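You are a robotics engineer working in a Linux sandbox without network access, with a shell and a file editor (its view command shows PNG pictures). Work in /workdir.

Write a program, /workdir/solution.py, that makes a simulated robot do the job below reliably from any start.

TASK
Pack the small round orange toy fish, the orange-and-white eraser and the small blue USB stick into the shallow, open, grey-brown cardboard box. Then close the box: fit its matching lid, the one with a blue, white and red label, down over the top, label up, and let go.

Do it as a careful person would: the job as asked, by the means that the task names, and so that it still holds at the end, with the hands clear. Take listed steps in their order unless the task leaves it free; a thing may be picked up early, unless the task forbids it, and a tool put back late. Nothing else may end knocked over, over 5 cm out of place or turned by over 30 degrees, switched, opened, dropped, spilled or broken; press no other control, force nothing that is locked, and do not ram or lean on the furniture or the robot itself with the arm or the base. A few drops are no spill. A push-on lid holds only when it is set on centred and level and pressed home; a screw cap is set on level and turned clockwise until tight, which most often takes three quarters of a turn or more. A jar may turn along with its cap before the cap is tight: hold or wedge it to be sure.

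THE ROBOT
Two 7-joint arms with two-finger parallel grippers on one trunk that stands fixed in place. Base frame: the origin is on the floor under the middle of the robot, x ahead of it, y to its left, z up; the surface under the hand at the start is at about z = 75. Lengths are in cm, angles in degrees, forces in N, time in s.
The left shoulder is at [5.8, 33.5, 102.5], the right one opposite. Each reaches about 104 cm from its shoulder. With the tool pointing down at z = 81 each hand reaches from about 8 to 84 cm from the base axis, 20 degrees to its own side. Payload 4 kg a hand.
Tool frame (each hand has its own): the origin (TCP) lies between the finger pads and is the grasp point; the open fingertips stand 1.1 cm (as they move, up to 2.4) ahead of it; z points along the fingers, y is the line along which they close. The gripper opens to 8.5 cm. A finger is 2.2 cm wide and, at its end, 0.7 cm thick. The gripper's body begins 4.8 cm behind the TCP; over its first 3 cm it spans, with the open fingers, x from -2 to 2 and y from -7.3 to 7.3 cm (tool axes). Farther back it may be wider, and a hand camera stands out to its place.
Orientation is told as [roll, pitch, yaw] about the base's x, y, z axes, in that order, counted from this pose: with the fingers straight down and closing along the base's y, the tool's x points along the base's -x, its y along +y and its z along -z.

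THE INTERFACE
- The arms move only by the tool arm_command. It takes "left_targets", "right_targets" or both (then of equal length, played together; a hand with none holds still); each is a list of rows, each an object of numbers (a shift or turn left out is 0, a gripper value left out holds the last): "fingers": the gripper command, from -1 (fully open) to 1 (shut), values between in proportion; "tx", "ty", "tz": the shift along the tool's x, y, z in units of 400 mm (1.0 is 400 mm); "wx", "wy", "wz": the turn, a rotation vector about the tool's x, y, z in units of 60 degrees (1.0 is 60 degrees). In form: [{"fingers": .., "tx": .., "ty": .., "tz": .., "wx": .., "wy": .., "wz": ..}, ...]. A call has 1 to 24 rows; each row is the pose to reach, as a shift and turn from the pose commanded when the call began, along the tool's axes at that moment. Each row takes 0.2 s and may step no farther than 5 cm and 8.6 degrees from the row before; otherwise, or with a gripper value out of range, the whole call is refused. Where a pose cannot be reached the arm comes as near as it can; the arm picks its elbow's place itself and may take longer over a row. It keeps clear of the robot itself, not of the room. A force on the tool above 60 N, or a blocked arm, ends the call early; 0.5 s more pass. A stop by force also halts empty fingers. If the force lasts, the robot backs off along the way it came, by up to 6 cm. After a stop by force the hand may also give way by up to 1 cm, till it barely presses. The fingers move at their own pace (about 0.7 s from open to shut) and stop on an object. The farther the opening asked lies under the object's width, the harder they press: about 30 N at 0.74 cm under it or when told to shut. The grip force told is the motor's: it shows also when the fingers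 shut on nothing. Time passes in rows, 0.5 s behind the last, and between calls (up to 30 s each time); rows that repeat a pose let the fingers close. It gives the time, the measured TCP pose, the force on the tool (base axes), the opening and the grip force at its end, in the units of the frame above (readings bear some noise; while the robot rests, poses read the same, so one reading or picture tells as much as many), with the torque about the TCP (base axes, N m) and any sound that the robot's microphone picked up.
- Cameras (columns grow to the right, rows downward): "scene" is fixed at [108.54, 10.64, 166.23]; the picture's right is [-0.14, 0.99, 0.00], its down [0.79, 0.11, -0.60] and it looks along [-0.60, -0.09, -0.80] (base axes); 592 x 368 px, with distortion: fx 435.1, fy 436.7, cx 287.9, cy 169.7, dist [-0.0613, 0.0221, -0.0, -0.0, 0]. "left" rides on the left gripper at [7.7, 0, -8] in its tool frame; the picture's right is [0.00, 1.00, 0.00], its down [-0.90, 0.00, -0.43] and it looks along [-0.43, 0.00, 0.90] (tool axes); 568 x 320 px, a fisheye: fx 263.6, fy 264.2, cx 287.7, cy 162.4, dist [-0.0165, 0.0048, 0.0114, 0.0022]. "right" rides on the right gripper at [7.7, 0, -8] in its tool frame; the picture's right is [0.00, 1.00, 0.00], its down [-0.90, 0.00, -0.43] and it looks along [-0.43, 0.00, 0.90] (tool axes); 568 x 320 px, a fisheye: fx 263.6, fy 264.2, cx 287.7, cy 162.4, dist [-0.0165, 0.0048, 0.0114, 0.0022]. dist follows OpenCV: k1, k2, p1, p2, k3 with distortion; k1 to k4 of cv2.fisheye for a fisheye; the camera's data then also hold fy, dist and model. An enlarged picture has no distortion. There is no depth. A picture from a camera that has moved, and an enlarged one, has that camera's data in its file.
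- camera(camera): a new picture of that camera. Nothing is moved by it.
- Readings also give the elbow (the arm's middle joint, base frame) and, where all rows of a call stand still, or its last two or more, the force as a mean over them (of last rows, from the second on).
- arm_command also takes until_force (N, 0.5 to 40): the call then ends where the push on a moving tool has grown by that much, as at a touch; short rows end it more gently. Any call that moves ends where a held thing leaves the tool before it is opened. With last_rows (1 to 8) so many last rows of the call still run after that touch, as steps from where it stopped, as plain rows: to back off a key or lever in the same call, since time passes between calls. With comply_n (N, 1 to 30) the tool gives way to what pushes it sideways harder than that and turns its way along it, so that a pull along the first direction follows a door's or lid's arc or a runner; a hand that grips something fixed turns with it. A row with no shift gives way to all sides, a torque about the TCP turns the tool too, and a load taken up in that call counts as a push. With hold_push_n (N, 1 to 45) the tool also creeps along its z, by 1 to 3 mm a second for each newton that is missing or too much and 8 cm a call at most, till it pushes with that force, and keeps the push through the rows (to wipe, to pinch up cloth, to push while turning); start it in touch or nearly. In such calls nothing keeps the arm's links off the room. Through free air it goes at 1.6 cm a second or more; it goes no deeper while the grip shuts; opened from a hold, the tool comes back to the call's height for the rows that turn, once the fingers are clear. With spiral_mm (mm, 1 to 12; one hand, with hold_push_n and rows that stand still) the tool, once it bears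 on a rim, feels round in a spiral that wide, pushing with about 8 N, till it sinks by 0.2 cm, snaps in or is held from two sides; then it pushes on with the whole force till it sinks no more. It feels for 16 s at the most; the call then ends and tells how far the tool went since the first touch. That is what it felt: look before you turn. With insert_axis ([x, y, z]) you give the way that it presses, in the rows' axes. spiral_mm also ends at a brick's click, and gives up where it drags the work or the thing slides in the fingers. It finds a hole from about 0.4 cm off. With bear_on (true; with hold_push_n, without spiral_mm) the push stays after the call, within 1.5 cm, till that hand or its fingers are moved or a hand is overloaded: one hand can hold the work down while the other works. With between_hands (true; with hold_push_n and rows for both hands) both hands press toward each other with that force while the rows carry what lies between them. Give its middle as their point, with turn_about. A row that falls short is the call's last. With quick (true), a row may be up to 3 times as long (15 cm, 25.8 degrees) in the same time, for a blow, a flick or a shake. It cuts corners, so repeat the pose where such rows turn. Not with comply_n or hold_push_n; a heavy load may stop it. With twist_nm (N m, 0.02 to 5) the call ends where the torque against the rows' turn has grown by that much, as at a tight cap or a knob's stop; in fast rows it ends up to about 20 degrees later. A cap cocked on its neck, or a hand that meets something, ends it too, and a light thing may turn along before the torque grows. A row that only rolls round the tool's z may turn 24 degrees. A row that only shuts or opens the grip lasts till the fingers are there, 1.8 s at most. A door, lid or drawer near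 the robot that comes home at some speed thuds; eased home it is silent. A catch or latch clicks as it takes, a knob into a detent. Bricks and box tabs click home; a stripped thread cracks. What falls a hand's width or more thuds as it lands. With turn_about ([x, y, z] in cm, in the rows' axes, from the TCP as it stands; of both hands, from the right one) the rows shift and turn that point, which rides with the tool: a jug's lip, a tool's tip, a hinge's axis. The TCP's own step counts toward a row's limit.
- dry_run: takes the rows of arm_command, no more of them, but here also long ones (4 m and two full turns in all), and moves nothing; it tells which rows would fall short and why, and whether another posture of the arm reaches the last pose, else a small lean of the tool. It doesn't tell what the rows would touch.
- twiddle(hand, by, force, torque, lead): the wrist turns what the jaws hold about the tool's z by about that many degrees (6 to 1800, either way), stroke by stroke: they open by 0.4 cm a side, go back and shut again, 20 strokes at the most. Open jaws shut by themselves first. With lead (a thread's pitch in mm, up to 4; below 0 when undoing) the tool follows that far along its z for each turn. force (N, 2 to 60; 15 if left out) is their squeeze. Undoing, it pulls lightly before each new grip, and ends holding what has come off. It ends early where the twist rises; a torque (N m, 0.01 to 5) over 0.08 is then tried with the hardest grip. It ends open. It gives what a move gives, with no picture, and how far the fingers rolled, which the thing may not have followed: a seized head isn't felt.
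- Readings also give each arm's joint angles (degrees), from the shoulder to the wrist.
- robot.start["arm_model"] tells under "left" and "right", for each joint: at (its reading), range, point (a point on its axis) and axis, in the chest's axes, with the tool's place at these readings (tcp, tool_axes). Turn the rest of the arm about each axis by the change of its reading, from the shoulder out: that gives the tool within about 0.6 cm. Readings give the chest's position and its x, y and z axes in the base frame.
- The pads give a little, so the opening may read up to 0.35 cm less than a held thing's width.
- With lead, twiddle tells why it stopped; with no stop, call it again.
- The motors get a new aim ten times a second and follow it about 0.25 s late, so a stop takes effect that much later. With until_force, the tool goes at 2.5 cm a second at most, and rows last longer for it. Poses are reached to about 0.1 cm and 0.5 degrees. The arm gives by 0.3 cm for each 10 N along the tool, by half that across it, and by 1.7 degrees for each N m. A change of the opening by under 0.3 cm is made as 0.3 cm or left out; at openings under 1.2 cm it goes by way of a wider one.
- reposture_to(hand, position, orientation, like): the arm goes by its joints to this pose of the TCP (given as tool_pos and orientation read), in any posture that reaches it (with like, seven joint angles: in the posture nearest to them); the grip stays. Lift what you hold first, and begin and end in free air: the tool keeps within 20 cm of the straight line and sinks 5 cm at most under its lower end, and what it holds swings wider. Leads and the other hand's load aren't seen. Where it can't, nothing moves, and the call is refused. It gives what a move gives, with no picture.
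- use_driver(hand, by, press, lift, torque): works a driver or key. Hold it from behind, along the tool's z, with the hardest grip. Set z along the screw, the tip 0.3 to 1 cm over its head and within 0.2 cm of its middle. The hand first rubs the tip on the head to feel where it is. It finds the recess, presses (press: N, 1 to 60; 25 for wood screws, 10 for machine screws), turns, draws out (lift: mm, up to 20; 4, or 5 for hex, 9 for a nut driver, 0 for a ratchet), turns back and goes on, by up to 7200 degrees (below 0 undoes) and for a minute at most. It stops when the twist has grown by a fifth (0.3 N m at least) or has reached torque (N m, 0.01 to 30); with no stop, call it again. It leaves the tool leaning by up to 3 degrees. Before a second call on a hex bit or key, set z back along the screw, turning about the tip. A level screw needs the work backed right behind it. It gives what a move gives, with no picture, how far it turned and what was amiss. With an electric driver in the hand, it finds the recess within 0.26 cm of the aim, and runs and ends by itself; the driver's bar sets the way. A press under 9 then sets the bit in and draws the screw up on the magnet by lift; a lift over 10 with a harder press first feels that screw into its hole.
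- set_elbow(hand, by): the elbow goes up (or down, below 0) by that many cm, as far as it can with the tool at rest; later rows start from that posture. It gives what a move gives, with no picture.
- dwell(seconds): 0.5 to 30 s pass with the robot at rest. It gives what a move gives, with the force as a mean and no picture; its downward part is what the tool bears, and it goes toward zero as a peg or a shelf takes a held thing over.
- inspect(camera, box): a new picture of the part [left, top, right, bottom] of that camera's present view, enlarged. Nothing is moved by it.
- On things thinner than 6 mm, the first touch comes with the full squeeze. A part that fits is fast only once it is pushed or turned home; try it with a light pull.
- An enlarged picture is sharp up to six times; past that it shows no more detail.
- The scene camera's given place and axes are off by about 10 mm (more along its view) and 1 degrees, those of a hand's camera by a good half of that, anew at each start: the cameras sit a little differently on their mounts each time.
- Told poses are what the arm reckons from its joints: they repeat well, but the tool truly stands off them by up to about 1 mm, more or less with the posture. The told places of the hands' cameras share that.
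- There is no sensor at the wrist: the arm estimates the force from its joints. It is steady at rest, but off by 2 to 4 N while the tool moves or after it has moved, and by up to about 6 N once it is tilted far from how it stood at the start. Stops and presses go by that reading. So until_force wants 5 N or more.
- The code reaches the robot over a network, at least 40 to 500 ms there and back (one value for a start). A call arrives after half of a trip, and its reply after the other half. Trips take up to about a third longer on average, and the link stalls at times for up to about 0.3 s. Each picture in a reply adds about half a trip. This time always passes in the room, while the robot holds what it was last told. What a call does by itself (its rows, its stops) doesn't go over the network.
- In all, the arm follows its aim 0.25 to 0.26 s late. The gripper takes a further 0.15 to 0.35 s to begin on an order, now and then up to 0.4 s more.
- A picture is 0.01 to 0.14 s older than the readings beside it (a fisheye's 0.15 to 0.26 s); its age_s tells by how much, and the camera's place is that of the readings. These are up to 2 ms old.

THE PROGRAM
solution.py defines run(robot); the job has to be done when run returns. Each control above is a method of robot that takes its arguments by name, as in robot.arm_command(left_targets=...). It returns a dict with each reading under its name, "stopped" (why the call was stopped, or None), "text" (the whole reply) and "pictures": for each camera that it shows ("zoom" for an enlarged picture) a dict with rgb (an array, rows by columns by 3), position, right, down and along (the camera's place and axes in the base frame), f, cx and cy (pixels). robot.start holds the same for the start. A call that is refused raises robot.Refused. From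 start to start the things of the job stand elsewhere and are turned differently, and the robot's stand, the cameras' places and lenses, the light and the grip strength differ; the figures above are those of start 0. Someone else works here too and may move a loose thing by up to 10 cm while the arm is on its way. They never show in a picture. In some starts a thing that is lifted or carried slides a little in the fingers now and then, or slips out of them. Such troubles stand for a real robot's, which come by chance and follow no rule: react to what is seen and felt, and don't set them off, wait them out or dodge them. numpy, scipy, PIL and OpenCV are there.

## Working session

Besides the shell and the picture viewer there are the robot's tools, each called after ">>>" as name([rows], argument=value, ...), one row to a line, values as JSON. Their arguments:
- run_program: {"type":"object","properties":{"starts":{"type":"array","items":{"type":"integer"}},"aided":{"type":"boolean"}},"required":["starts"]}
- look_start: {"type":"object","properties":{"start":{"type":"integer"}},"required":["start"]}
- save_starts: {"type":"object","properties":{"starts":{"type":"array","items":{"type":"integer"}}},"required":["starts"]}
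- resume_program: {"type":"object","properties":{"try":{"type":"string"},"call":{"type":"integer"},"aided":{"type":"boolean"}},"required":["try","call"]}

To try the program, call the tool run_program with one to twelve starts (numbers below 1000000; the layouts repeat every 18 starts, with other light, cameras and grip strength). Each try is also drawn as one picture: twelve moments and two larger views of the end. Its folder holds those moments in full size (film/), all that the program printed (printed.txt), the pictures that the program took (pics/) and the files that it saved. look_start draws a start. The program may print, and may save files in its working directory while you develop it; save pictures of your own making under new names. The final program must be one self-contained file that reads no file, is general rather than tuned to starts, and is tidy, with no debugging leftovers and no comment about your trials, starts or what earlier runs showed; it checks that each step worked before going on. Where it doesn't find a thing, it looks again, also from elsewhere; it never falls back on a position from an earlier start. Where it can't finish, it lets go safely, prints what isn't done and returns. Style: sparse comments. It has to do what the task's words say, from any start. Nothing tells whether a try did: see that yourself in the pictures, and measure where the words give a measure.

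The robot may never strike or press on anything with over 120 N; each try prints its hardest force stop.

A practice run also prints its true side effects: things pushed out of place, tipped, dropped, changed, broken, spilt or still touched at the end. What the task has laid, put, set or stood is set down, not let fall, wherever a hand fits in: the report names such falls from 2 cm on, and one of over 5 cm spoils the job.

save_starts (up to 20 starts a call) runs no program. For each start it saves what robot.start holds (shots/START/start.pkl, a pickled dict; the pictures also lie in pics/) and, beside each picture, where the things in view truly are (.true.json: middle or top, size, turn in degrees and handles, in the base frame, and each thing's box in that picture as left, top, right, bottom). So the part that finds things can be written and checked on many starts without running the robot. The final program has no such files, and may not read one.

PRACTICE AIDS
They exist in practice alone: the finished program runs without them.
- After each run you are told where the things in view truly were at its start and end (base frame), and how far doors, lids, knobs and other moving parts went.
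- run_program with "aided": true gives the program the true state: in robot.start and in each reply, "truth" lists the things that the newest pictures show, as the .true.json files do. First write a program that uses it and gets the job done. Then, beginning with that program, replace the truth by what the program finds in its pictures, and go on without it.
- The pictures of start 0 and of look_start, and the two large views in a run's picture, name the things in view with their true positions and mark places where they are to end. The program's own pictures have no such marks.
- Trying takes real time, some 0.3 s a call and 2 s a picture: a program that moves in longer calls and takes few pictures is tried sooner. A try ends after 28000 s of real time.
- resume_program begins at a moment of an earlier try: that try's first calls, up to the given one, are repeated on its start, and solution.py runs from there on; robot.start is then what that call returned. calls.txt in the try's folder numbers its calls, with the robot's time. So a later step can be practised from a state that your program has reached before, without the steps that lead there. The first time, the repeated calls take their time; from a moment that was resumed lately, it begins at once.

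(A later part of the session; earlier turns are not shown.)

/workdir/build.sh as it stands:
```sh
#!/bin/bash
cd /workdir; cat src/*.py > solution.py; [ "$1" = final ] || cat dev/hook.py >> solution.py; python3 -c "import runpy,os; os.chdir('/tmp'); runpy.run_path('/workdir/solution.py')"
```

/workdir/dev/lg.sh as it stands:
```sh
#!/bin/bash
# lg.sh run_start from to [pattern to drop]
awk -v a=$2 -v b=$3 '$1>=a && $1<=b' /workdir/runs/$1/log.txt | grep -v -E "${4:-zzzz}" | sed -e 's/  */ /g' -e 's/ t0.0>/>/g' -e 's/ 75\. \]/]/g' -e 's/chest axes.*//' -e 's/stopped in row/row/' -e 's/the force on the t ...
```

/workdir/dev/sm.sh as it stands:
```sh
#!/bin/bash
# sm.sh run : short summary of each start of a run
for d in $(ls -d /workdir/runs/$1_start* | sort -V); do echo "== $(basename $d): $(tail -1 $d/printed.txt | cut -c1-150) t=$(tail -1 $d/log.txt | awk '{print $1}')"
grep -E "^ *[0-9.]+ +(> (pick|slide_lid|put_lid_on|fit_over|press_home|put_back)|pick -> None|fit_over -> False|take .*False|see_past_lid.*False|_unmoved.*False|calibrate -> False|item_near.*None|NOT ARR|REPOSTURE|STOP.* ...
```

>>> run_program(starts=[198,199,200,201,202,203,204,205,206])

```text
start 198: the program ran to its end; ended at 245 s after 116 calls; force stops 0; side effects: none; picture: runs/022_start198/film.png
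truly, at the start (base frame, cm): toy fish middle [60.3, 0.2, 76.5], turned -140.0 degrees; flat cardboard box middle [46.8, 3.4, 76.9], turned 107.0 degrees; eraser middle [60.9, 8.7, 75.6], turned 120.0 degrees; usb stick middle [72.1, 38.3, 75.4], turned -70.0 degrees; cardboard box lid middle [49.2, -36.7, 75.9], turned 107.0 degrees; spare power adapter middle [57.0, 28.0, 77.6], turned -90.0 degrees; patch lead middle [69.3, 17.9, 75.3]; patch lead plug middle [69.7, 29.8, 75.5], turned -171.0 degrees; recorder record key middle [75.5, 18.4, 80.6], slid to -0.0 (shut 0.0, open 0.3); recorder play key middle [75.5, 15.7, 80.6], slid to -0.0 (shut 0.0, open 0.3); recorder rewind key middle [75.5, 13.0, 80.6], slid to -0.0 (shut 0.0, open 0.3); recorder forward key middle [75.5, 10.3, 80.6], slid to -0.0 (shut 0.0, open 0.3); patch lead plug middle [68.1, 5.7, 75.5], turned -11.0 degrees; recorder stop key middle [75.5, 7.6, 80.6], slid to -0.0 (shut 0.0, open 0.3); recorder lid middle [82.7, 13.0, 80.8], turned to -0.0 degrees (shut 0.0, open 95.0); cassette middle [71.5, -5.0, 75.6], turned -87.0 degrees
truly, at the end (base frame, cm): flat cardboard box middle [47.8, 2.4, 76.9], turned 107.0 degrees; cardboard box lid middle [47.9, 2.5, 78.1], turned 107.0 degrees; studio headphones middle [48.2, 74.5, 79.2], turned -66.0 degrees; pencil middle [69.0, -65.0, 75.4], turned -87.0 degrees; wireless headset middle [70.7, 80.4, 79.0], turned -66.0 degrees; spare power adapter middle [57.0, 28.0, 77.6], turned -90.0 degrees
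truly, parts that move: recorder record key slides from 0 (shut) to 3 (open) mm: -0 at the start, -0 to -0 on the way, -0 at the end; recorder play key slides from 0 (shut) to 3 (open) mm: -0 at the start, -0 to -0 on the way, -0 at the end; recorder rewind key slides from 0 (shut) to 3 (open) mm: -0 at the start, -0 to -0 on the way, -0 at the end; recorder forward key slides from 0 (shut) to 3 (open) mm: -0 at the start, -0 to -0 on the way, -0 at the end; recorder stop key slides from 0 (shut) to 3 (open) mm: -0 at the start, -0 to -0 on the way, -0 at the end; recorder lid turns from 0 (shut) to 95 (open) degrees: -0 at the start, -0 to -0 on the way, -0 at the end; tape head slides from 0 (shut) to 3 (open) mm: -0 at the start, -0 to -0 on the way, -0 at the end; notebook cover turns from 0 (shut) to 178 (open) degrees: -0 at the start, -0 to -0 on the way, -0 at the end
Done.

start 199: the program ran to its end; ended at 244 s after 128 calls; force stops 0; side effects: none; picture: runs/022_start199/film.png
truly, at the start (base frame, cm): toy fish middle [57.6, 4.6, 76.5], turned 180.0 degrees; flat cardboard box middle [53.0, -11.5, 76.9], turned 5.0 degrees; eraser middle [63.9, 11.4, 75.6], turned -150.0 degrees; usb stick middle [72.1, 38.3, 75.4], turned -70.0 degrees; cardboard box lid middle [49.2, -31.5, 75.9], turned 131.0 degrees; spare power adapter middle [57.0, 28.0, 77.6], turned -90.0 degrees; recorder record key middle [75.5, 18.4, 80.6], slid to -0.0 (shut 0.0, open 0.3); patch lead middle [69.3, 17.9, 75.3]; patch lead plug middle [69.7, 29.8, 75.5], turned -171.0 degrees; recorder play key middle [75.5, 15.7, 80.6], slid to -0.0 (shut 0.0, open 0.3); recorder rewind key middle [75.5, 13.0, 80.6], slid to -0.0 (shut 0.0, open 0.3);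 recorder forward key middle [75.5, 10.3, 80.6], slid to -0.0 (shut 0.0, open 0.3); patch lead plug middle [68.1, 5.7, 75.5], turned -11.0 degrees; recorder stop key middle [75.5, 7.6, 80.6], slid to -0.0 (shut 0.0, open 0.3); recorder lid middle [82.7, 13.0, 80.8], turned to -0.0 degrees (shut 0.0, open 95.0)
truly, at the end (base frame, cm): flat cardboard box middle [54.0, -12.4, 76.9], turned 5.0 degrees; cardboard box lid middle [54.0, -12.4, 78.1], turned -175.0 degrees; studio headphones middle [48.2, 74.5, 79.2], turned -66.0 degrees; pencil middle [69.0, -65.0, 75.4], turned -87.0 degrees; spare power adapter middle [57.0, 28.0, 77.6], turned -90.0 degrees
truly, parts that move: recorder record key slides from 0 (shut) to 3 (open) mm: -0 at the start, -0 to -0 on the way, -0 at the end; recorder play key slides from 0 (shut) to 3 (open) mm: -0 at the start, -0 to -0 on the way, -0 at the end; recorder rewind key slides from 0 (shut) to 3 (open) mm: -0 at the start, -0 to -0 on the way, -0 at the end; recorder forward key slides from 0 (shut) to 3 (open) mm: -0 at the start, -0 to -0 on the way, -0 at the end; recorder stop key slides from 0 (shut) to 3 (open) mm: -0 at the start, -0 to -0 on the way, -0 at the end; recorder lid turns from 0 (shut) to 95 (open) degrees: -0 at the start, -0 to -0 on the way, -0 at the end; right spring contact slides from 0 (shut) to 3 (open) mm: -0 at the start, -0 to -0 on the way, -0 at the end; left spring contact slides from 0 (shut) to 3 (open) mm: -0 at the start, -0 to -0 on the way, -0 at the end
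Done.

start 200: the program ran to its end; ended at 245 s after 139 calls; force stops 0; side effects: none; picture: runs/022_start200/film.png
truly, at the start (base frame, cm): toy fish middle [42.6, 6.1, 76.5], turned -103.0 degrees; flat cardboard box middle [49.9, -14.0, 76.9], turned 42.0 degrees; eraser middle [49.5, 22.5, 75.6], turned -164.0 degrees; usb stick middle [72.1, 28.3, 75.4], turned -70.0 degrees; cardboard box lid middle [59.0, -37.8, 75.9], turned -2.0 degrees; spare power adapter middle [57.0, 18.0, 77.6], turned -90.0 degrees; patch lead middle [69.3, 7.9, 75.3]; recorder record key middle [75.5, 8.4, 80.6], slid to -0.0 (shut 0.0, open 0.3); recorder play key middle [75.5, 5.7, 80.6], slid to -0.0 (shut 0.0, open 0.3); patch lead plug middle [69.7, 19.8, 75.5], turned -171.0 degrees; recorder rewind key middle [75.5, 3.0, 80.6], slid to -0.0 (shut 0.0, open 0.3); recorder forward key middle [75.5, 0.3, 80.6], slid to -0.0 (shut 0.0, open 0.3); cassette middle [71.5, -15.0, 75.6], turned -87.0 degrees; patch lead plug middle [68.1, -4.3, 75.5], turned -11.0 degrees; recorder stop key middle [75.5, -2.4, 80.6], slid to -0.0 (shut 0.0, open 0.3)
truly, at the end (base frame, cm): flat cardboard box middle [51.4, -14.3, 76.9], turned 42.0 degrees; cardboard box lid middle [51.3, -14.2, 78.1], turned 42.0 degrees; studio headphones middle [48.2, 64.5, 79.2], turned -66.0 degrees; vape pen middle [45.9, 83.2, 75.6], turned 68.0 degrees; vape mouthpiece middle [50.9, 81.2, 75.6], turned 68.0 degrees; wireless headset middle [70.7, 70.4, 79.0], turned -66.0 degrees; headphone cable middle [39.3, 85.0, 65.5]; pencil middle [69.0, -75.0, 75.4], turned -87.0 degrees; sponge middle [74.0, -55.0, 76.6]
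truly, parts that move: recorder record key slides from 0 (shut) to 3 (open) mm: -0 at the start, -0 to -0 on the way, -0 at the end; recorder play key slides from 0 (shut) to 3 (open) mm: -0 at the start, -0 to -0 on the way, -0 at the end; recorder rewind key slides from 0 (shut) to 3 (open) mm: -0 at the start, -0 to -0 on the way, -0 at the end; recorder forward key slides from 0 (shut) to 3 (open) mm: -0 at the start, -0 to -0 on the way, -0 at the end; recorder stop key slides from 0 (shut) to 3 (open) mm: -0 at the start, -0 to -0 on the way, -0 at the end; C6 piano key turns from 0 (shut) to 3 (open) degrees: -0 at the start, -0 to -0 on the way, -0 at the end; B5 piano key turns from 0 (shut) to 3 (open) degrees: -0 at the start, -0 to -0 on the way, -0 at the end; A5 piano key turns from 0 (shut) to 3 (open) degrees: -0 at the start, -0 to -0 on the way, -0 at the end
Done.

start 201: the program ran to its end; ended at 219 s after 112 calls; force stops 0; side effects: none; picture: runs/022_start201/film.png
truly, at the start (base frame, cm): toy fish middle [47.1, 35.3, 76.5], turned 116.0 degrees; flat cardboard box middle [49.3, -19.3, 76.9], turned -101.0 degrees; eraser middle [60.3, 1.6, 75.6], turned 91.0 degrees; usb stick middle [72.1, 38.3, 75.4], turned -70.0 degrees; cardboard box lid middle [51.0, -40.8, 75.9], turned -24.0 degrees; spare power adapter middle [57.0, 28.0, 77.6], turned -90.0 degrees; recorder record key middle [75.5, 18.4, 80.6], slid to -0.0 (shut 0.0, open 0.3); patch lead middle [69.3, 17.9, 75.3]; recorder play key middle [75.5, 15.7, 80.6], slid to -0.0 (shut 0.0, open 0.3); recorder rewind key middle [75.5, 13.0, 80.6], slid to -0.0 (shut 0.0, open 0.3); recorder forward key middle [75.5, 10.3, 80.6], slid to -0.0 (shut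 0.0, open 0.3); patch lead plug middle [69.7, 29.8, 75.5], turned -171.0 degrees; patch lead plug middle [68.1, 5.7, 75.5], turned -11.0 degrees; recorder stop key middle [75.5, 7.6, 80.6], slid to -0.0 (shut 0.0, open 0.3); rechargeable battery middle [78.0, -29.5, 76.1], turned -90.0 degrees; rechargeable battery middle [78.0, -26.9, 76.1], turned -90.0 degrees
truly, at the end (base frame, cm): flat cardboard box middle [50.3, -18.4, 76.9], turned -100.0 degrees; usb stick middle [49.1, -15.0, 75.8], turned 71.0 degrees; cardboard box lid middle [50.2, -18.5, 78.1], turned -100.0 degrees; studio headphones middle [48.2, 74.5, 79.2], turned -66.0 degrees; pencil middle [69.0, -65.0, 75.4], turned -87.0 degrees; spare power adapter middle [57.0, 28.0, 77.6], turned -90.0 degrees
truly, parts that move: recorder record key slides from 0 (shut) to 3 (open) mm: -0 at the start, -0 to -0 on the way, -0 at the end; recorder play key slides from 0 (shut) to 3 (open) mm: -0 at the start, -0 to -0 on the way, -0 at the end; recorder rewind key slides from 0 (shut) to 3 (open) mm: -0 at the start, -0 to -0 on the way, -0 at the end; recorder forward key slides from 0 (shut) to 3 (open) mm: -0 at the start, -0 to -0 on the way, -0 at the end; recorder stop key slides from 0 (shut) to 3 (open) mm: -0 at the start, -0 to -0 on the way, -0 at the end; right spring contact slides from 0 (shut) to 3 (open) mm: -0 at the start, -0 to -0 on the way, -0 at the end; tape head slides from 0 (shut) to 3 (open) mm: -0 at the start, -0 to -0 on the way, -0 at the end; recorder lid turns from 0 (shut) to 95 (open) degrees: -0 at the start, -0 to -0 on the way, -0 at the end
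Done.

start 202: the program ran to its end; ended at 277 s after 135 calls; force stops 0; side effects: none; picture: runs/022_start202/film.png
truly, at the start (base frame, cm): toy fish middle [47.6, -3.1, 76.5], turned 120.0 degrees; flat cardboard box middle [57.6, -28.4, 76.9], turned 126.0 degrees; eraser middle [63.4, -10.0, 75.6], turned -13.0 degrees; usb stick middle [77.1, 28.3, 75.4], turned -70.0 degrees; cardboard box lid middle [63.7, -57.1, 75.9], turned 87.0 degrees; spare power adapter middle [62.0, 18.0, 77.6], turned -90.0 degrees; recorder play key middle [80.5, 5.7, 80.6], slid to -0.0 (shut 0.0, open 0.3); recorder record key middle [80.5, 8.4, 80.6], slid to -0.0 (shut 0.0, open 0.3); recorder rewind key middle [80.5, 3.0, 80.6], slid to -0.0 (shut 0.0, open 0.3); recorder forward key middle [80.5, 0.3, 80.6], slid to -0.0 (shut 0.0, open 0.3); patch lead middle [74.3, 7.9, 75.3]; recorder stop key middle [80.5, -2.4, 80.6], slid to -0.0 (shut 0.0, open 0.3); patch lead plug middle [73.1, -4.3, 75.5], turned -11.0 degrees; patch lead plug middle [74.7, 19.8, 75.5], turned -171.0 degrees; recorder lid middle [87.7, 3.0, 80.8], turned to -0.0 degrees (shut 0.0, open 95.0)
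truly, at the end (base frame, cm): toy fish middle [63.9, -32.7, 76.9], turned 35.0 degrees; flat cardboard box middle [59.1, -28.9, 76.9], turned 126.0 degrees; eraser middle [58.6, -25.3, 76.0], turned -14.0 degrees; cardboard box lid middle [59.1, -28.8, 78.1], turned 126.0 degrees; studio headphones middle [53.2, 64.5, 79.2], turned -66.0 degrees; vape pen middle [50.9, 83.2, 75.6], turned 68.0 degrees; vape mouthpiece middle [55.9, 81.2, 75.6], turned 68.0 degrees
truly, parts that move: recorder play key slides from 0 (shut) to 3 (open) mm: -0 at the start, -0 to -0 on the way, -0 at the end; recorder record key slides from 0 (shut) to 3 (open) mm: -0 at the start, -0 to -0 on the way, -0 at the end; recorder rewind key slides from 0 (shut) to 3 (open) mm: -0 at the start, -0 to -0 on the way, -0 at the end; recorder forward key slides from 0 (shut) to 3 (open) mm: -0 at the start, -0 to -0 on the way, -0 at the end; recorder stop key slides from 0 (shut) to 3 (open) mm: -0 at the start, -0 to -0 on the way, -0 at the end; recorder lid turns from 0 (shut) to 95 (open) degrees: -0 at the start, -0 to -0 on the way, -0 at the end; notebook cover turns from 0 (shut) to 178 (open) degrees: -0 at the start, -0 to -0 on the way, -0 at the end; tape head slides from 0 (shut) to 3 (open) mm: -0 at the start, -0 to -0 on the way, -0 at the end
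Done.

start 203: the program ran to its end; ended at 232 s after 123 calls; force stops 0; side effects: none; picture: runs/022_start203/film.png
truly, at the start (base frame, cm): toy fish middle [54.9, 0.3, 76.5], turned -166.0 degrees; flat cardboard box middle [54.3, -17.4, 76.9], turned 179.0 degrees; eraser middle [63.4, 27.8, 75.6], turned 24.0 degrees; usb stick middle [72.1, 28.3, 75.4], turned -70.0 degrees; cardboard box lid middle [51.0, -37.2, 75.9], turned 5.0 degrees; spare power adapter middle [57.0, 18.0, 77.6], turned -90.0 degrees; patch lead middle [69.3, 7.9, 75.3]; recorder record key middle [75.5, 8.4, 80.6], slid to -0.0 (shut 0.0, open 0.3); recorder play key middle [75.5, 5.7, 80.6], slid to -0.0 (shut 0.0, open 0.3); recorder rewind key middle [75.5, 3.0, 80.6], slid to -0.0 (shut 0.0, open 0.3); patch lead plug middle [69.7, 19.8, 75.5], turned -171.0 degrees; recorder forward key middle [75.5, 0.3, 80.6], slid to -0.0 (shut 0.0, open 0.3); patch lead plug middle [68.1, -4.3, 75.5], turned -11.0 degrees; recorder stop key middle [75.5, -2.4, 80.6], slid to -0.0 (shut 0.0, open 0.3)
truly, at the end (base frame, cm): flat cardboard box middle [55.2, -16.3, 76.9], turned 180.0 degrees; cardboard box lid middle [55.1, -16.4, 78.1], turned 0.0 degrees; studio headphones middle [48.2, 64.5, 79.2], turned -66.0 degrees; pencil middle [69.0, -75.0, 75.4], turned -87.0 degrees; sponge middle [74.0, -55.0, 76.6]
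truly, parts that move: recorder record key slides from 0 (shut) to 3 (open) mm: -0 at the start, -0 to -0 on the way, -0 at the end; recorder play key slides from 0 (shut) to 3 (open) mm: -0 at the start, -0 to -0 on the way, -0 at the end; recorder rewind key slides from 0 (shut) to 3 (open) mm: -0 at the start, -0 to -0 on the way, -0 at the end; recorder forward key slides from 0 (shut) to 3 (open) mm: -0 at the start, -0 to -0 on the way, -0 at the end; recorder stop key slides from 0 (shut) to 3 (open) mm: -0 at the start, -0 to -0 on the way, -0 at the end; C6 piano key turns from 0 (shut) to 3 (open) degrees: -0 at the start, -0 to -0 on the way, -0 at the end; B5 piano key turns from 0 (shut) to 3 (open) degrees: -0 at the start, -0 to -0 on the way, -0 at the end; A5 piano key turns from 0 (shut) to 3 (open) degrees: -0 at the start, -0 to -0 on the way, -0 at the end
Done.

start 204: the program ran to its end; ended at 277 s after 134 calls; force stops 0; side effects: none; picture: runs/022_start204/film.png
truly, at the start (base frame, cm): toy fish middle [63.5, 24.8, 76.5], turned -15.0 degrees; flat cardboard box middle [59.4, -16.4, 76.9], turned 83.0 degrees; eraser middle [55.6, 11.5, 75.6], turned -10.0 degrees; usb stick middle [77.1, 28.3, 75.4], turned -70.0 degrees; cardboard box lid middle [51.4, -60.3, 75.9], turned 107.0 degrees; spare power adapter middle [62.0, 18.0, 77.6], turned -90.0 degrees; cassette middle [76.5, -15.0, 75.6], turned -87.0 degrees; patch lead plug middle [73.1, -4.3, 75.5], turned -11.0 degrees; rechargeable battery middle [83.0, -34.3, 76.1], turned -90.0 degrees; patch lead plug middle [74.7, 19.8, 75.5], turned -171.0 degrees
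truly, at the end (base frame, cm): flat cardboard box middle [60.6, -15.5, 76.9], turned 83.0 degrees; eraser middle [61.8, -19.2, 76.0], turned -12.0 degrees; usb stick middle [63.2, -14.3, 75.8], turned 28.0 degrees; cardboard box lid middle [60.5, -15.5, 78.1], turned 83.0 degrees; studio headphones middle [53.2, 64.5, 79.2], turned -66.0 degrees
truly, parts that move: notebook cover turns from 0 (shut) to 178 (open) degrees: -0 at the start, -0 to -0 on the way, -0 at the end; recorder stop key slides from 0 (shut) to 3 (open) mm: -0 at the start, -0 to -0 on the way, -0 at the end; recorder forward key slides from 0 (shut) to 3 (open) mm: -0 at the start, -0 to -0 on the way, -0 at the end; recorder rewind key slides from 0 (shut) to 3 (open) mm: -0 at the start, -0 to -0 on the way, -0 at the end; recorder play key slides from 0 (shut) to 3 (open) mm: -0 at the start, -0 to -0 on the way, -0 at the end; recorder record key slides from 0 (shut) to 3 (open) mm: -0 at the start, -0 to -0 on the way, -0 at the end; recorder lid turns from 0 (shut) to 95 (open) degrees: -0 at the start, -0 to -0 on the way, -0 at the end; tape head slides from 0 (shut) to 3 (open) mm: -0 at the start, -0 to -0 on the way, -0 at the end
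Done.

start 205: the program ran to its end; ended at 261 s after 125 calls; force stops 0; side effects: none; picture: runs/022_start205/film.png
truly, at the start (base frame, cm): toy fish middle [41.5, 24.7, 76.5], turned -99.0 degrees; flat cardboard box middle [52.7, -5.2, 76.9], turned -136.0 degrees; eraser middle [48.8, 23.6, 75.6], turned -135.0 degrees; usb stick middle [72.1, 33.3, 75.4], turned -70.0 degrees; cardboard box lid middle [52.7, -30.7, 75.9], turned -51.0 degrees; spare power adapter middle [57.0, 23.0, 77.6], turned -90.0 degrees; cassette middle [71.5, -10.0, 75.6], turned -87.0 degrees; patch lead plug middle [68.1, 0.7, 75.5], turned -11.0 degrees; recorder stop key middle [75.5, 2.6, 80.6], slid to -0.0 (shut 0.0, open 0.3); recorder forward key middle [75.5, 5.3, 80.6], slid to -0.0 (shut 0.0, open 0.3); recorder rewind key middle [75.5, 8.0, 80.6], slid to -0.0 (shut 0.0, open 0.3); recorder play key middle [75.5, 10.7, 80.6], slid to -0.0 (shut 0.0, open 0.3); patch lead plug middle [69.7, 24.8, 75.5], turned -171.0 degrees; microphone plug middle [82.6, -7.5, 75.6], turned -90.0 degrees; rechargeable battery middle [78.0, -29.3, 76.1], turned -90.0 degrees; patch lead middle [69.3, 12.9, 75.3]
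truly, at the end (base frame, cm): flat cardboard box middle [54.0, -5.1, 76.9], turned -136.0 degrees; eraser middle [57.3, -3.6, 76.0], turned -90.0 degrees; cardboard box lid middle [54.0, -5.3, 78.1], turned -136.0 degrees; studio headphones middle [48.2, 69.5, 79.2], turned -66.0 degrees; vape mouthpiece middle [50.9, 86.2, 75.6], turned 68.0 degrees; pencil middle [69.0, -70.0, 75.4], turned -87.0 degrees; wireless headset middle [70.7, 75.4, 79.0], turned -66.0 degrees
truly, parts that move: recorder stop key slides from 0 (shut) to 3 (open) mm: -0 at the start, -0 to -0 on the way, -0 at the end; recorder forward key slides from 0 (shut) to 3 (open) mm: -0 at the start, -0 to -0 on the way, -0 at the end; recorder rewind key slides from 0 (shut) to 3 (open) mm: -0 at the start, -0 to -0 on the way, -0 at the end; recorder play key slides from 0 (shut) to 3 (open) mm: -0 at the start, -0 to -0 on the way, -0 at the end; recorder record key slides from 0 (shut) to 3 (open) mm: -0 at the start, -0 to -0 on the way, -0 at the end; recorder lid turns from 0 (shut) to 95 (open) degrees: -0 at the start, -0 to -0 on the way, -0 at the end; tape head slides from 0 (shut) to 3 (open) mm: -0 at the start, -0 to -0 on the way, -0 at the end; notebook cover turns from 0 (shut) to 178 (open) degrees: -0 at the start, -0 to -0 on the way, -0 at the end
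Done.

start 206: the program ran to its end; ended at 265 s after 144 calls; force stops 0; side effects: none; picture: runs/022_start206/film.png
truly, at the start (base frame, cm): toy fish middle [54.8, 31.0, 76.5], turned -122.0 degrees; flat cardboard box middle [58.3, -0.6, 76.9], turned 79.0 degrees; eraser middle [58.3, 13.3, 75.6], turned -30.0 degrees; usb stick middle [72.1, 33.3, 75.4], turned -70.0 degrees; cardboard box lid middle [54.3, -45.2, 75.9], turned 46.0 degrees; spare power adapter middle [57.0, 23.0, 77.6], turned -90.0 degrees; patch lead plug middle [69.7, 24.8, 75.5], turned -171.0 degrees; recorder record key middle [75.5, 13.4, 80.6], slid to -0.0 (shut 0.0, open 0.3); patch lead middle [69.3, 12.9, 75.3]; recorder play key middle [75.5, 10.7, 80.6], slid to -0.0 (shut 0.0, open 0.3); recorder rewind key middle [75.5, 8.0, 80.6], slid to -0.0 (shut 0.0, open 0.3); recorder forward key middle [75.5, 5.3, 80.6], slid to -0.0 (shut 0.0, open 0.3); recorder stop key middle [75.5, 2.6, 80.6], slid to -0.0 (shut 0.0, open 0.3); patch lead plug middle [68.1, 0.7, 75.5], turned -11.0 degrees; patch lead plug middle [82.2, 35.2, 75.5], turned -81.0 degrees; cassette middle [84.0, 24.5, 75.6], turned -82.0 degrees
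truly, at the end (base frame, cm): flat cardboard box middle [59.5, 0.3, 76.9], turned 78.0 degrees; cardboard box lid middle [59.4, 0.3, 78.1], turned 78.0 degrees; studio headphones middle [48.2, 69.5, 79.2], turned -66.0 degrees; pencil middle [69.0, -70.0, 75.4], turned -87.0 degrees
truly, parts that move: recorder record key slides from 0 (shut) to 3 (open) mm: -0 at the start, -0 to -0 on the way, -0 at the end; recorder play key slides from 0 (shut) to 3 (open) mm: -0 at the start, -0 to -0 on the way, -0 at the end; recorder rewind key slides from 0 (shut) to 3 (open) mm: -0 at the start, -0 to -0 on the way, -0 at the end; recorder forward key slides from 0 (shut) to 3 (open) mm: -0 at the start, -0 to -0 on the way, -0 at the end; recorder stop key slides from 0 (shut) to 3 (open) mm: -0 at the start, -0 to -0 on the way, -0 at the end; notebook cover turns from 0 (shut) to 178 (open) degrees: -0 at the start, -0 to -0 on the way, -0 at the end; left spring contact slides from 0 (shut) to 3 (open) mm: -0 at the start, -0 to -0 on the way, -0 at the end; recorder lid turns from 0 (shut) to 95 (open) degrees: -0 at the start, -0 to -0 on the way, -0 at the end
Done.
```

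```bash
cd /workdir && dev/sm.sh 022 2>&1 | cut -c1-220 | head -80; grep -h "box_unmoved" -B1 runs/022_*/log.txt | grep -o "sh\[[0-9. ]*\]" | sort | tr '\n' ' '
```

```text
== 022_start198: Done. t=238.2
50:pick left toy fish ; 79:pick left eraser ; 111:pick left USB stick ; 163:put_lid_on 0]; 188:fit_over ; 212:press_home []; 
== 022_start199: Done. t=238.1
51:pick left toy fish ; 76:pick left eraser ; 106:pick left USB stick ; 153:slide_lid [; 181:put_lid_on 1]; 201:fit_over ; 224:press_home []; 
== 022_start200: Done. t=239.8
49:pick left toy fish ; 74:pick left eraser ; 90:pick left eraser ; 120:pick left USB stick ; 164:slide_lid [; 186:put_lid_on 1]; 205:fit_over ; 226:press_home []; 
== 022_start201: Done. t=214.1
52:pick left toy fish ; 84:pick right eraser ; 114:pick left USB stick ; 158:put_lid_on 0]; 179:fit_over ; 201:press_home []; 
== 022_start202: Done. t=272.8
9:REPOST; 74:pick right toy fish ; 108:pick right eraser ; 139:pick left USB stick ; 188:slide_lid [; 218:put_lid_on 0]; 237:fit_over ; 260:press_home []; 
== 022_start203: Done. t=227.6
56:pick right toy fish ; 85:pick left eraser ; 101:pick left eraser ; 130:pick left USB stick ; 175:put_lid_on 1]; 193:fit_over ; 214:press_home []; 
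== 022_start204: Done. t=271.8
51:pick left toy fish ; 87:pick right eraser ; 122:pick left USB stick ; 180:slide_lid [; 210:put_lid_on 0]; 233:fit_over ; 257:press_home []; 
== 022_start205: Done. t=255.0
49:pick left toy fish ; 82:pick left eraser ; 114:pick left USB stick ; 165:slide_lid [; 192:put_lid_on 0]; 216:fit_over ; 240:press_home []; 
== 022_start206: Done. t=259.4
46:pick left toy fish ; 73:pick left eraser ; 97:pick left USB stick ; 140:slide_lid [; 169:slide_lid [; 194:put_lid_on 0]; 215:fit_over ; 236:press_home []; 
sh[0.34] sh[0.43] sh[0.44] sh[0.44] sh[0.45] sh[0.46] sh[0.47] sh[0.53] sh[0.53] sh[0.54] sh[0.56] sh[0.57] sh[0.57] sh[0.58] sh[0.58] sh[0.5] sh[0.62] sh[0.64] sh[0.65] sh[0.68] sh[0.6] sh[0.72] sh[0.73] sh[0.75] sh[0.76] sh[0.77] sh[0.81] 
```

View /workdir/runs/022_start200/film.png

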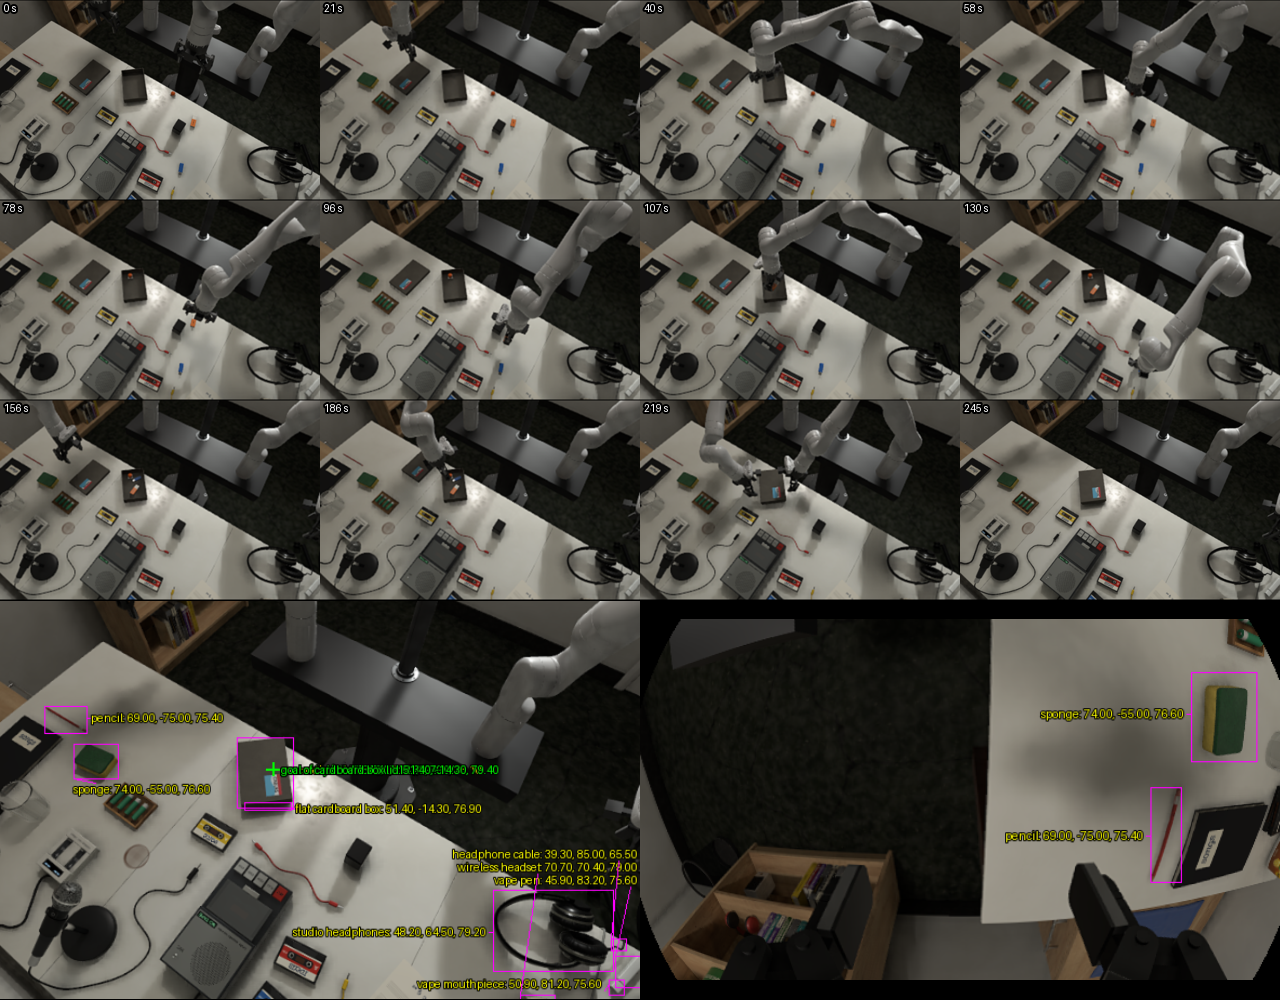

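```bash
cd /workdir && W=190 dev/lg.sh 022_start200 70 108 'fit_block' ; W=190 dev/lg.sh 022_start203 80 118 'fit_block'; grep -h "box_unmoved" -B1 runs/022_*/log.txt | grep -B1 -A1 "0.34\]"; grep -l "sh\[0.34\]" runs/022_*/log.txt; grep -c SOUND runs/022_*/log.txt
```

```text
 70.7 locate -> <[ 49.95 -14.] y42.0>
 70.7 packed toy fish=S([ 46.38 -19.29] y41 m1.1)
 70.7 > find_item [ eraser]
 74.2 item_near [ eraser [50.43 22.78]] -> S([50.6 22.84] y-164 m0.5)
 74.2 find_item -> S([50.6 22.84] y-164 m0.5)
 74.2 > pick [ left eraser S([50.6 22.84] y-164 m0.5)]
 74.2 plan_pick [ left eraser S([50.6 22.84] y-164 m0.5) <[ 49.95 -14.] y42.0> []] -> G(<[50.6 22.84 77.53] y8.4> o4.2 2.3)
 78.1 plan_pick [ left eraser S([50.61 22.8 ] y-164 m0.7) <[ 49.95 -14.] y42.0> []] -> G(<[50.61 22.8 77.53] y7.9> o4.4 2.3)
 83.0 grip call 45: w 0.0,8.53 f 27.9,0.1
 87.3 pick -> None
 87.3 > find_item [ eraser]
 90.7 item_near [ eraser [50.6 22.84]] -> S([59.55 23.93] y-171 m0.4)
 90.7 find_item -> S([59.55 23.93] y-171 m0.4)
 90.7 > pick [ left eraser S([59.55 23.93] y-171 m0.4)]
 90.7 plan_pick [ left eraser S([59.55 23.93] y-171 m0.4) <[ 49.95 -14.] y42.0> [<[50.61 22.8 77.53] y7.9>]] -> G(<[58.47 23.76 77.01] y98.7> o8.0 6.1)
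 94.5 plan_pick [ left eraser S([59.54 23.88] y-171 m0.7) <[ 49.95 -14.] y42.0> [<[50.61 22.8 77.53] y7.9>]] -> G(<[58.45 23.72 77.01] y98.5> o8.0 6.1)
 99.4 grip call 56: w 6.19,8.53 f 35.0,0.0
 101.5 pick -> G(<[58.45 23.72 77.01] y98.5> o8.0 6.1)
 101.5 > place [ left eraser G(<[58.45 23.72 77.01] y98.5> o8.0 6.1)]
 103.0 plan_place [ left eraser G(<[58.45 23.72 77.01] y98.5> o8.0 6.1) <[ 49.95 -14.] y42.0> toy fish=S([ 46.38 -19.29] y41 m1.1) 0.90] -> <[ 51.81 -12.33 77.31] y92.7>
 85.5 item_near [ eraser [63.11 27.12]] -> S([62.39 27.31] y24 m0.5)
 85.5 find_item -> S([62.39 27.31] y24 m0.5)
 85.5 > pick [ left eraser S([62.39 27.31] y24 m0.5)]
 85.5 plan_pick [ left eraser S([62.39 27.31] y24 m0.5) <[ 54.4 -17.41] y-0.9> []] -> G(<[62.39 27.31 77.53] y24.4> o4.2 2.3)
 88.7 plan_pick [ left eraser S([62.35 27.37] y24 m0.7) <[ 54.4 -17.41] y-0.9> []] -> G(<[62.35 27.37 77.53] y24.2> o4.3 2.3)
 94.0 grip call 47: w 0.0,8.53 f 24.3,0.1
 98.3 pick -> None
 98.3 > find_item [ eraser]
 101.8 item_near [ eraser [62.39 27.31]] -> S([63.92 36.62] y29 m0.6)
 101.8 find_item -> S([63.92 36.62] y29 m0.6)
 101.8 > pick [ left eraser S([63.92 36.62] y29 m0.6)]
 101.8 plan_pick [ left eraser S([63.92 36.62] y29 m0.6) <[ 54.4 -17.41] y-0.9> [<[62.35 27.37 77.53] y24.2>]] -> G(<[63.92 36.62 77.53] y29.4> o4.7 2.3)
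 103.7 plan_pick [ left eraser S([63.85 36.65] y30 m0.7) <[ 54.4 -17.41] y-0.9> [<[62.35 27.37 77.53] y24.2>]] -> G(<[63.85 36.65 77.53] y29.7> o4.7 2.3)
 108.5 grip call 58: w 2.21,8.53 f 31.4,0.0
 110.8 pick -> G(<[63.85 36.65 77.53] y29.7> o4.7 2.3)
 110.8 > place [ left eraser G(<[63.85 36.65 77.53] y29.7> o4.7 2.3)]
 112.3 plan_place [ left eraser G(<[63.85 36.65 77.53] y29.7> o4.7 2.3) <[ 54.4 -17.41] y-0.9> toy fish=S([ 48.17 -19.04] y6 m1.5) 0.90] -> <[ 58.21 -17.02 78.01] y113.4 t12.0>
 118.0 box_unmoved [ left] -> True
 118.0 FULL row 6 (left hand): forcees on the row's line, as far along as the tool got
 118.0 STOP call 62: row 6 (left hand): force L[58.18, -17.06, 78.73] R[37.13, -60.95, 100.14] w2.21,8.53
--
  86.6   fit_block [[vleft19] <[58.29 -0.65 75.  ] y78.2 t0.0> BOX KNOWN] -> Fit(<[58.13 -0.55 75.  ] y78.1 t0.0> sh[0.34] sl0.042  good)
  86.6  box_unmoved [ left] -> True
runs/022_start206/log.txt
runs/022_start198/log.txt:0
runs/022_start199/log.txt:0
runs/022_start200/log.txt:0
runs/022_start201/log.txt:0
runs/022_start202/log.txt:0
runs/022_start203/log.txt:0
runs/022_start204/log.txt:0
runs/022_start205/log.txt:0
runs/022_start206/log.txt:0
```

```bash
cd /workdir && ./build.sh final && python3 - <<'E'
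import ast,re
s=open('/workdir/solution.py').read(); t=ast.parse(s)
names=set()
for n in ast.walk(t):
    if isinstance(n,(ast.FunctionDef,ast.ClassDef)): names.add(n.name)
    if isinstance(n,ast.Name) and isinstance(n.ctx,ast.Store): names.add(n.id)
    if isinstance(n,ast.Attribute) and isinstance(n.ctx,ast.Store): names.add(n.attr)
    if isinstance(n,ast.arg): names.add(n.arg)
print('used once:',[n for n in names if len(re.findall(r'\b'+n+r'\b',s))<2 and not n.startswith('__')])
print(len(s.splitlines()),'lines; max',max(map(len,s.splitlines())))
E
grep -nE "open\(|print\(|truth|pickle|import |time\.|debug|TODO" solution.py; grep -n "#" solution.py; cat -s solution.py | wc -l; awk 'prev2=="" && prev=="" && $0=="" {print NR": triple blank"} {prev2=prev; prev=$0}' solution.py; grep -nB2 -E "^(class|def|@dataclass)" solution.py | awk -F'[-:]' '/^--/{next} {print}' | grep -vE "^[0-9]+-$|^[0-9]+:(class|def|@dataclass)" ; tail -c 200 solution.py | cat -A | tail -3; cp solution.py final_v1.py
```

```text
used once: []
1407 lines; max 120
6:from dataclasses import dataclass
7:from itertools import product
9:import cv2
10:import numpy as np
11:from scipy import ndimage
12:from scipy.optimize import least_squares
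13:from scipy.spatial.transform import Rotation
579:        """Move both hands straight to their targets in the same time."""
1053:    """Puts the small things into the box, one hand at a time."""
1403:        print(f"Stopped: {error}")
1407:    print("Done." if closed else "Not done: " + "; ".join(left + ["the box is not closed."]))
211:    patch: tuple  # length and width of the coloured part
212:    fill: float  # how much of that rectangle it covers
214:    tail: float  # length of the rest, at one end of the coloured part
215:    gap: float  # under the fingertips when it is gripped
330:    # The block's footprint is what looks dark both on the plane of its foot and on that of its top.
387:        # Every edge has dark card on one side; that of a shadow on the table has not.
428:    shares: np.ndarray  # for each view, how much of the outline was found
440:# How far a guess may be off: along x, y and z in cm, and about them in degrees.
476:    # slack: how far the block could shift or turn on the table unnoticed, in cm at its corners
704:        # What only fringes an ignored thing is its shadow.
736:    body: np.ndarray  # points around the held item, in the tool frame
1157:# Fitting the lid: its hooked corner's offset from the box's corner (x, y, z), and how much its sides rise.
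1158:# Pushing on while levelling keeps the box in that corner, which leaves all the play to the two far walls.
1219:        # The box is nudged away from the hooked corner, so take the one that sends it back to its place.
1347
rms.park(hand)$
    left = [f"the {item.name} is not packed" for item in ITEMS if item not in eyes.packed]$
    print("Done." if closed else "Not done: " + "; ".join(left + ["the box is not closed."]))$
```

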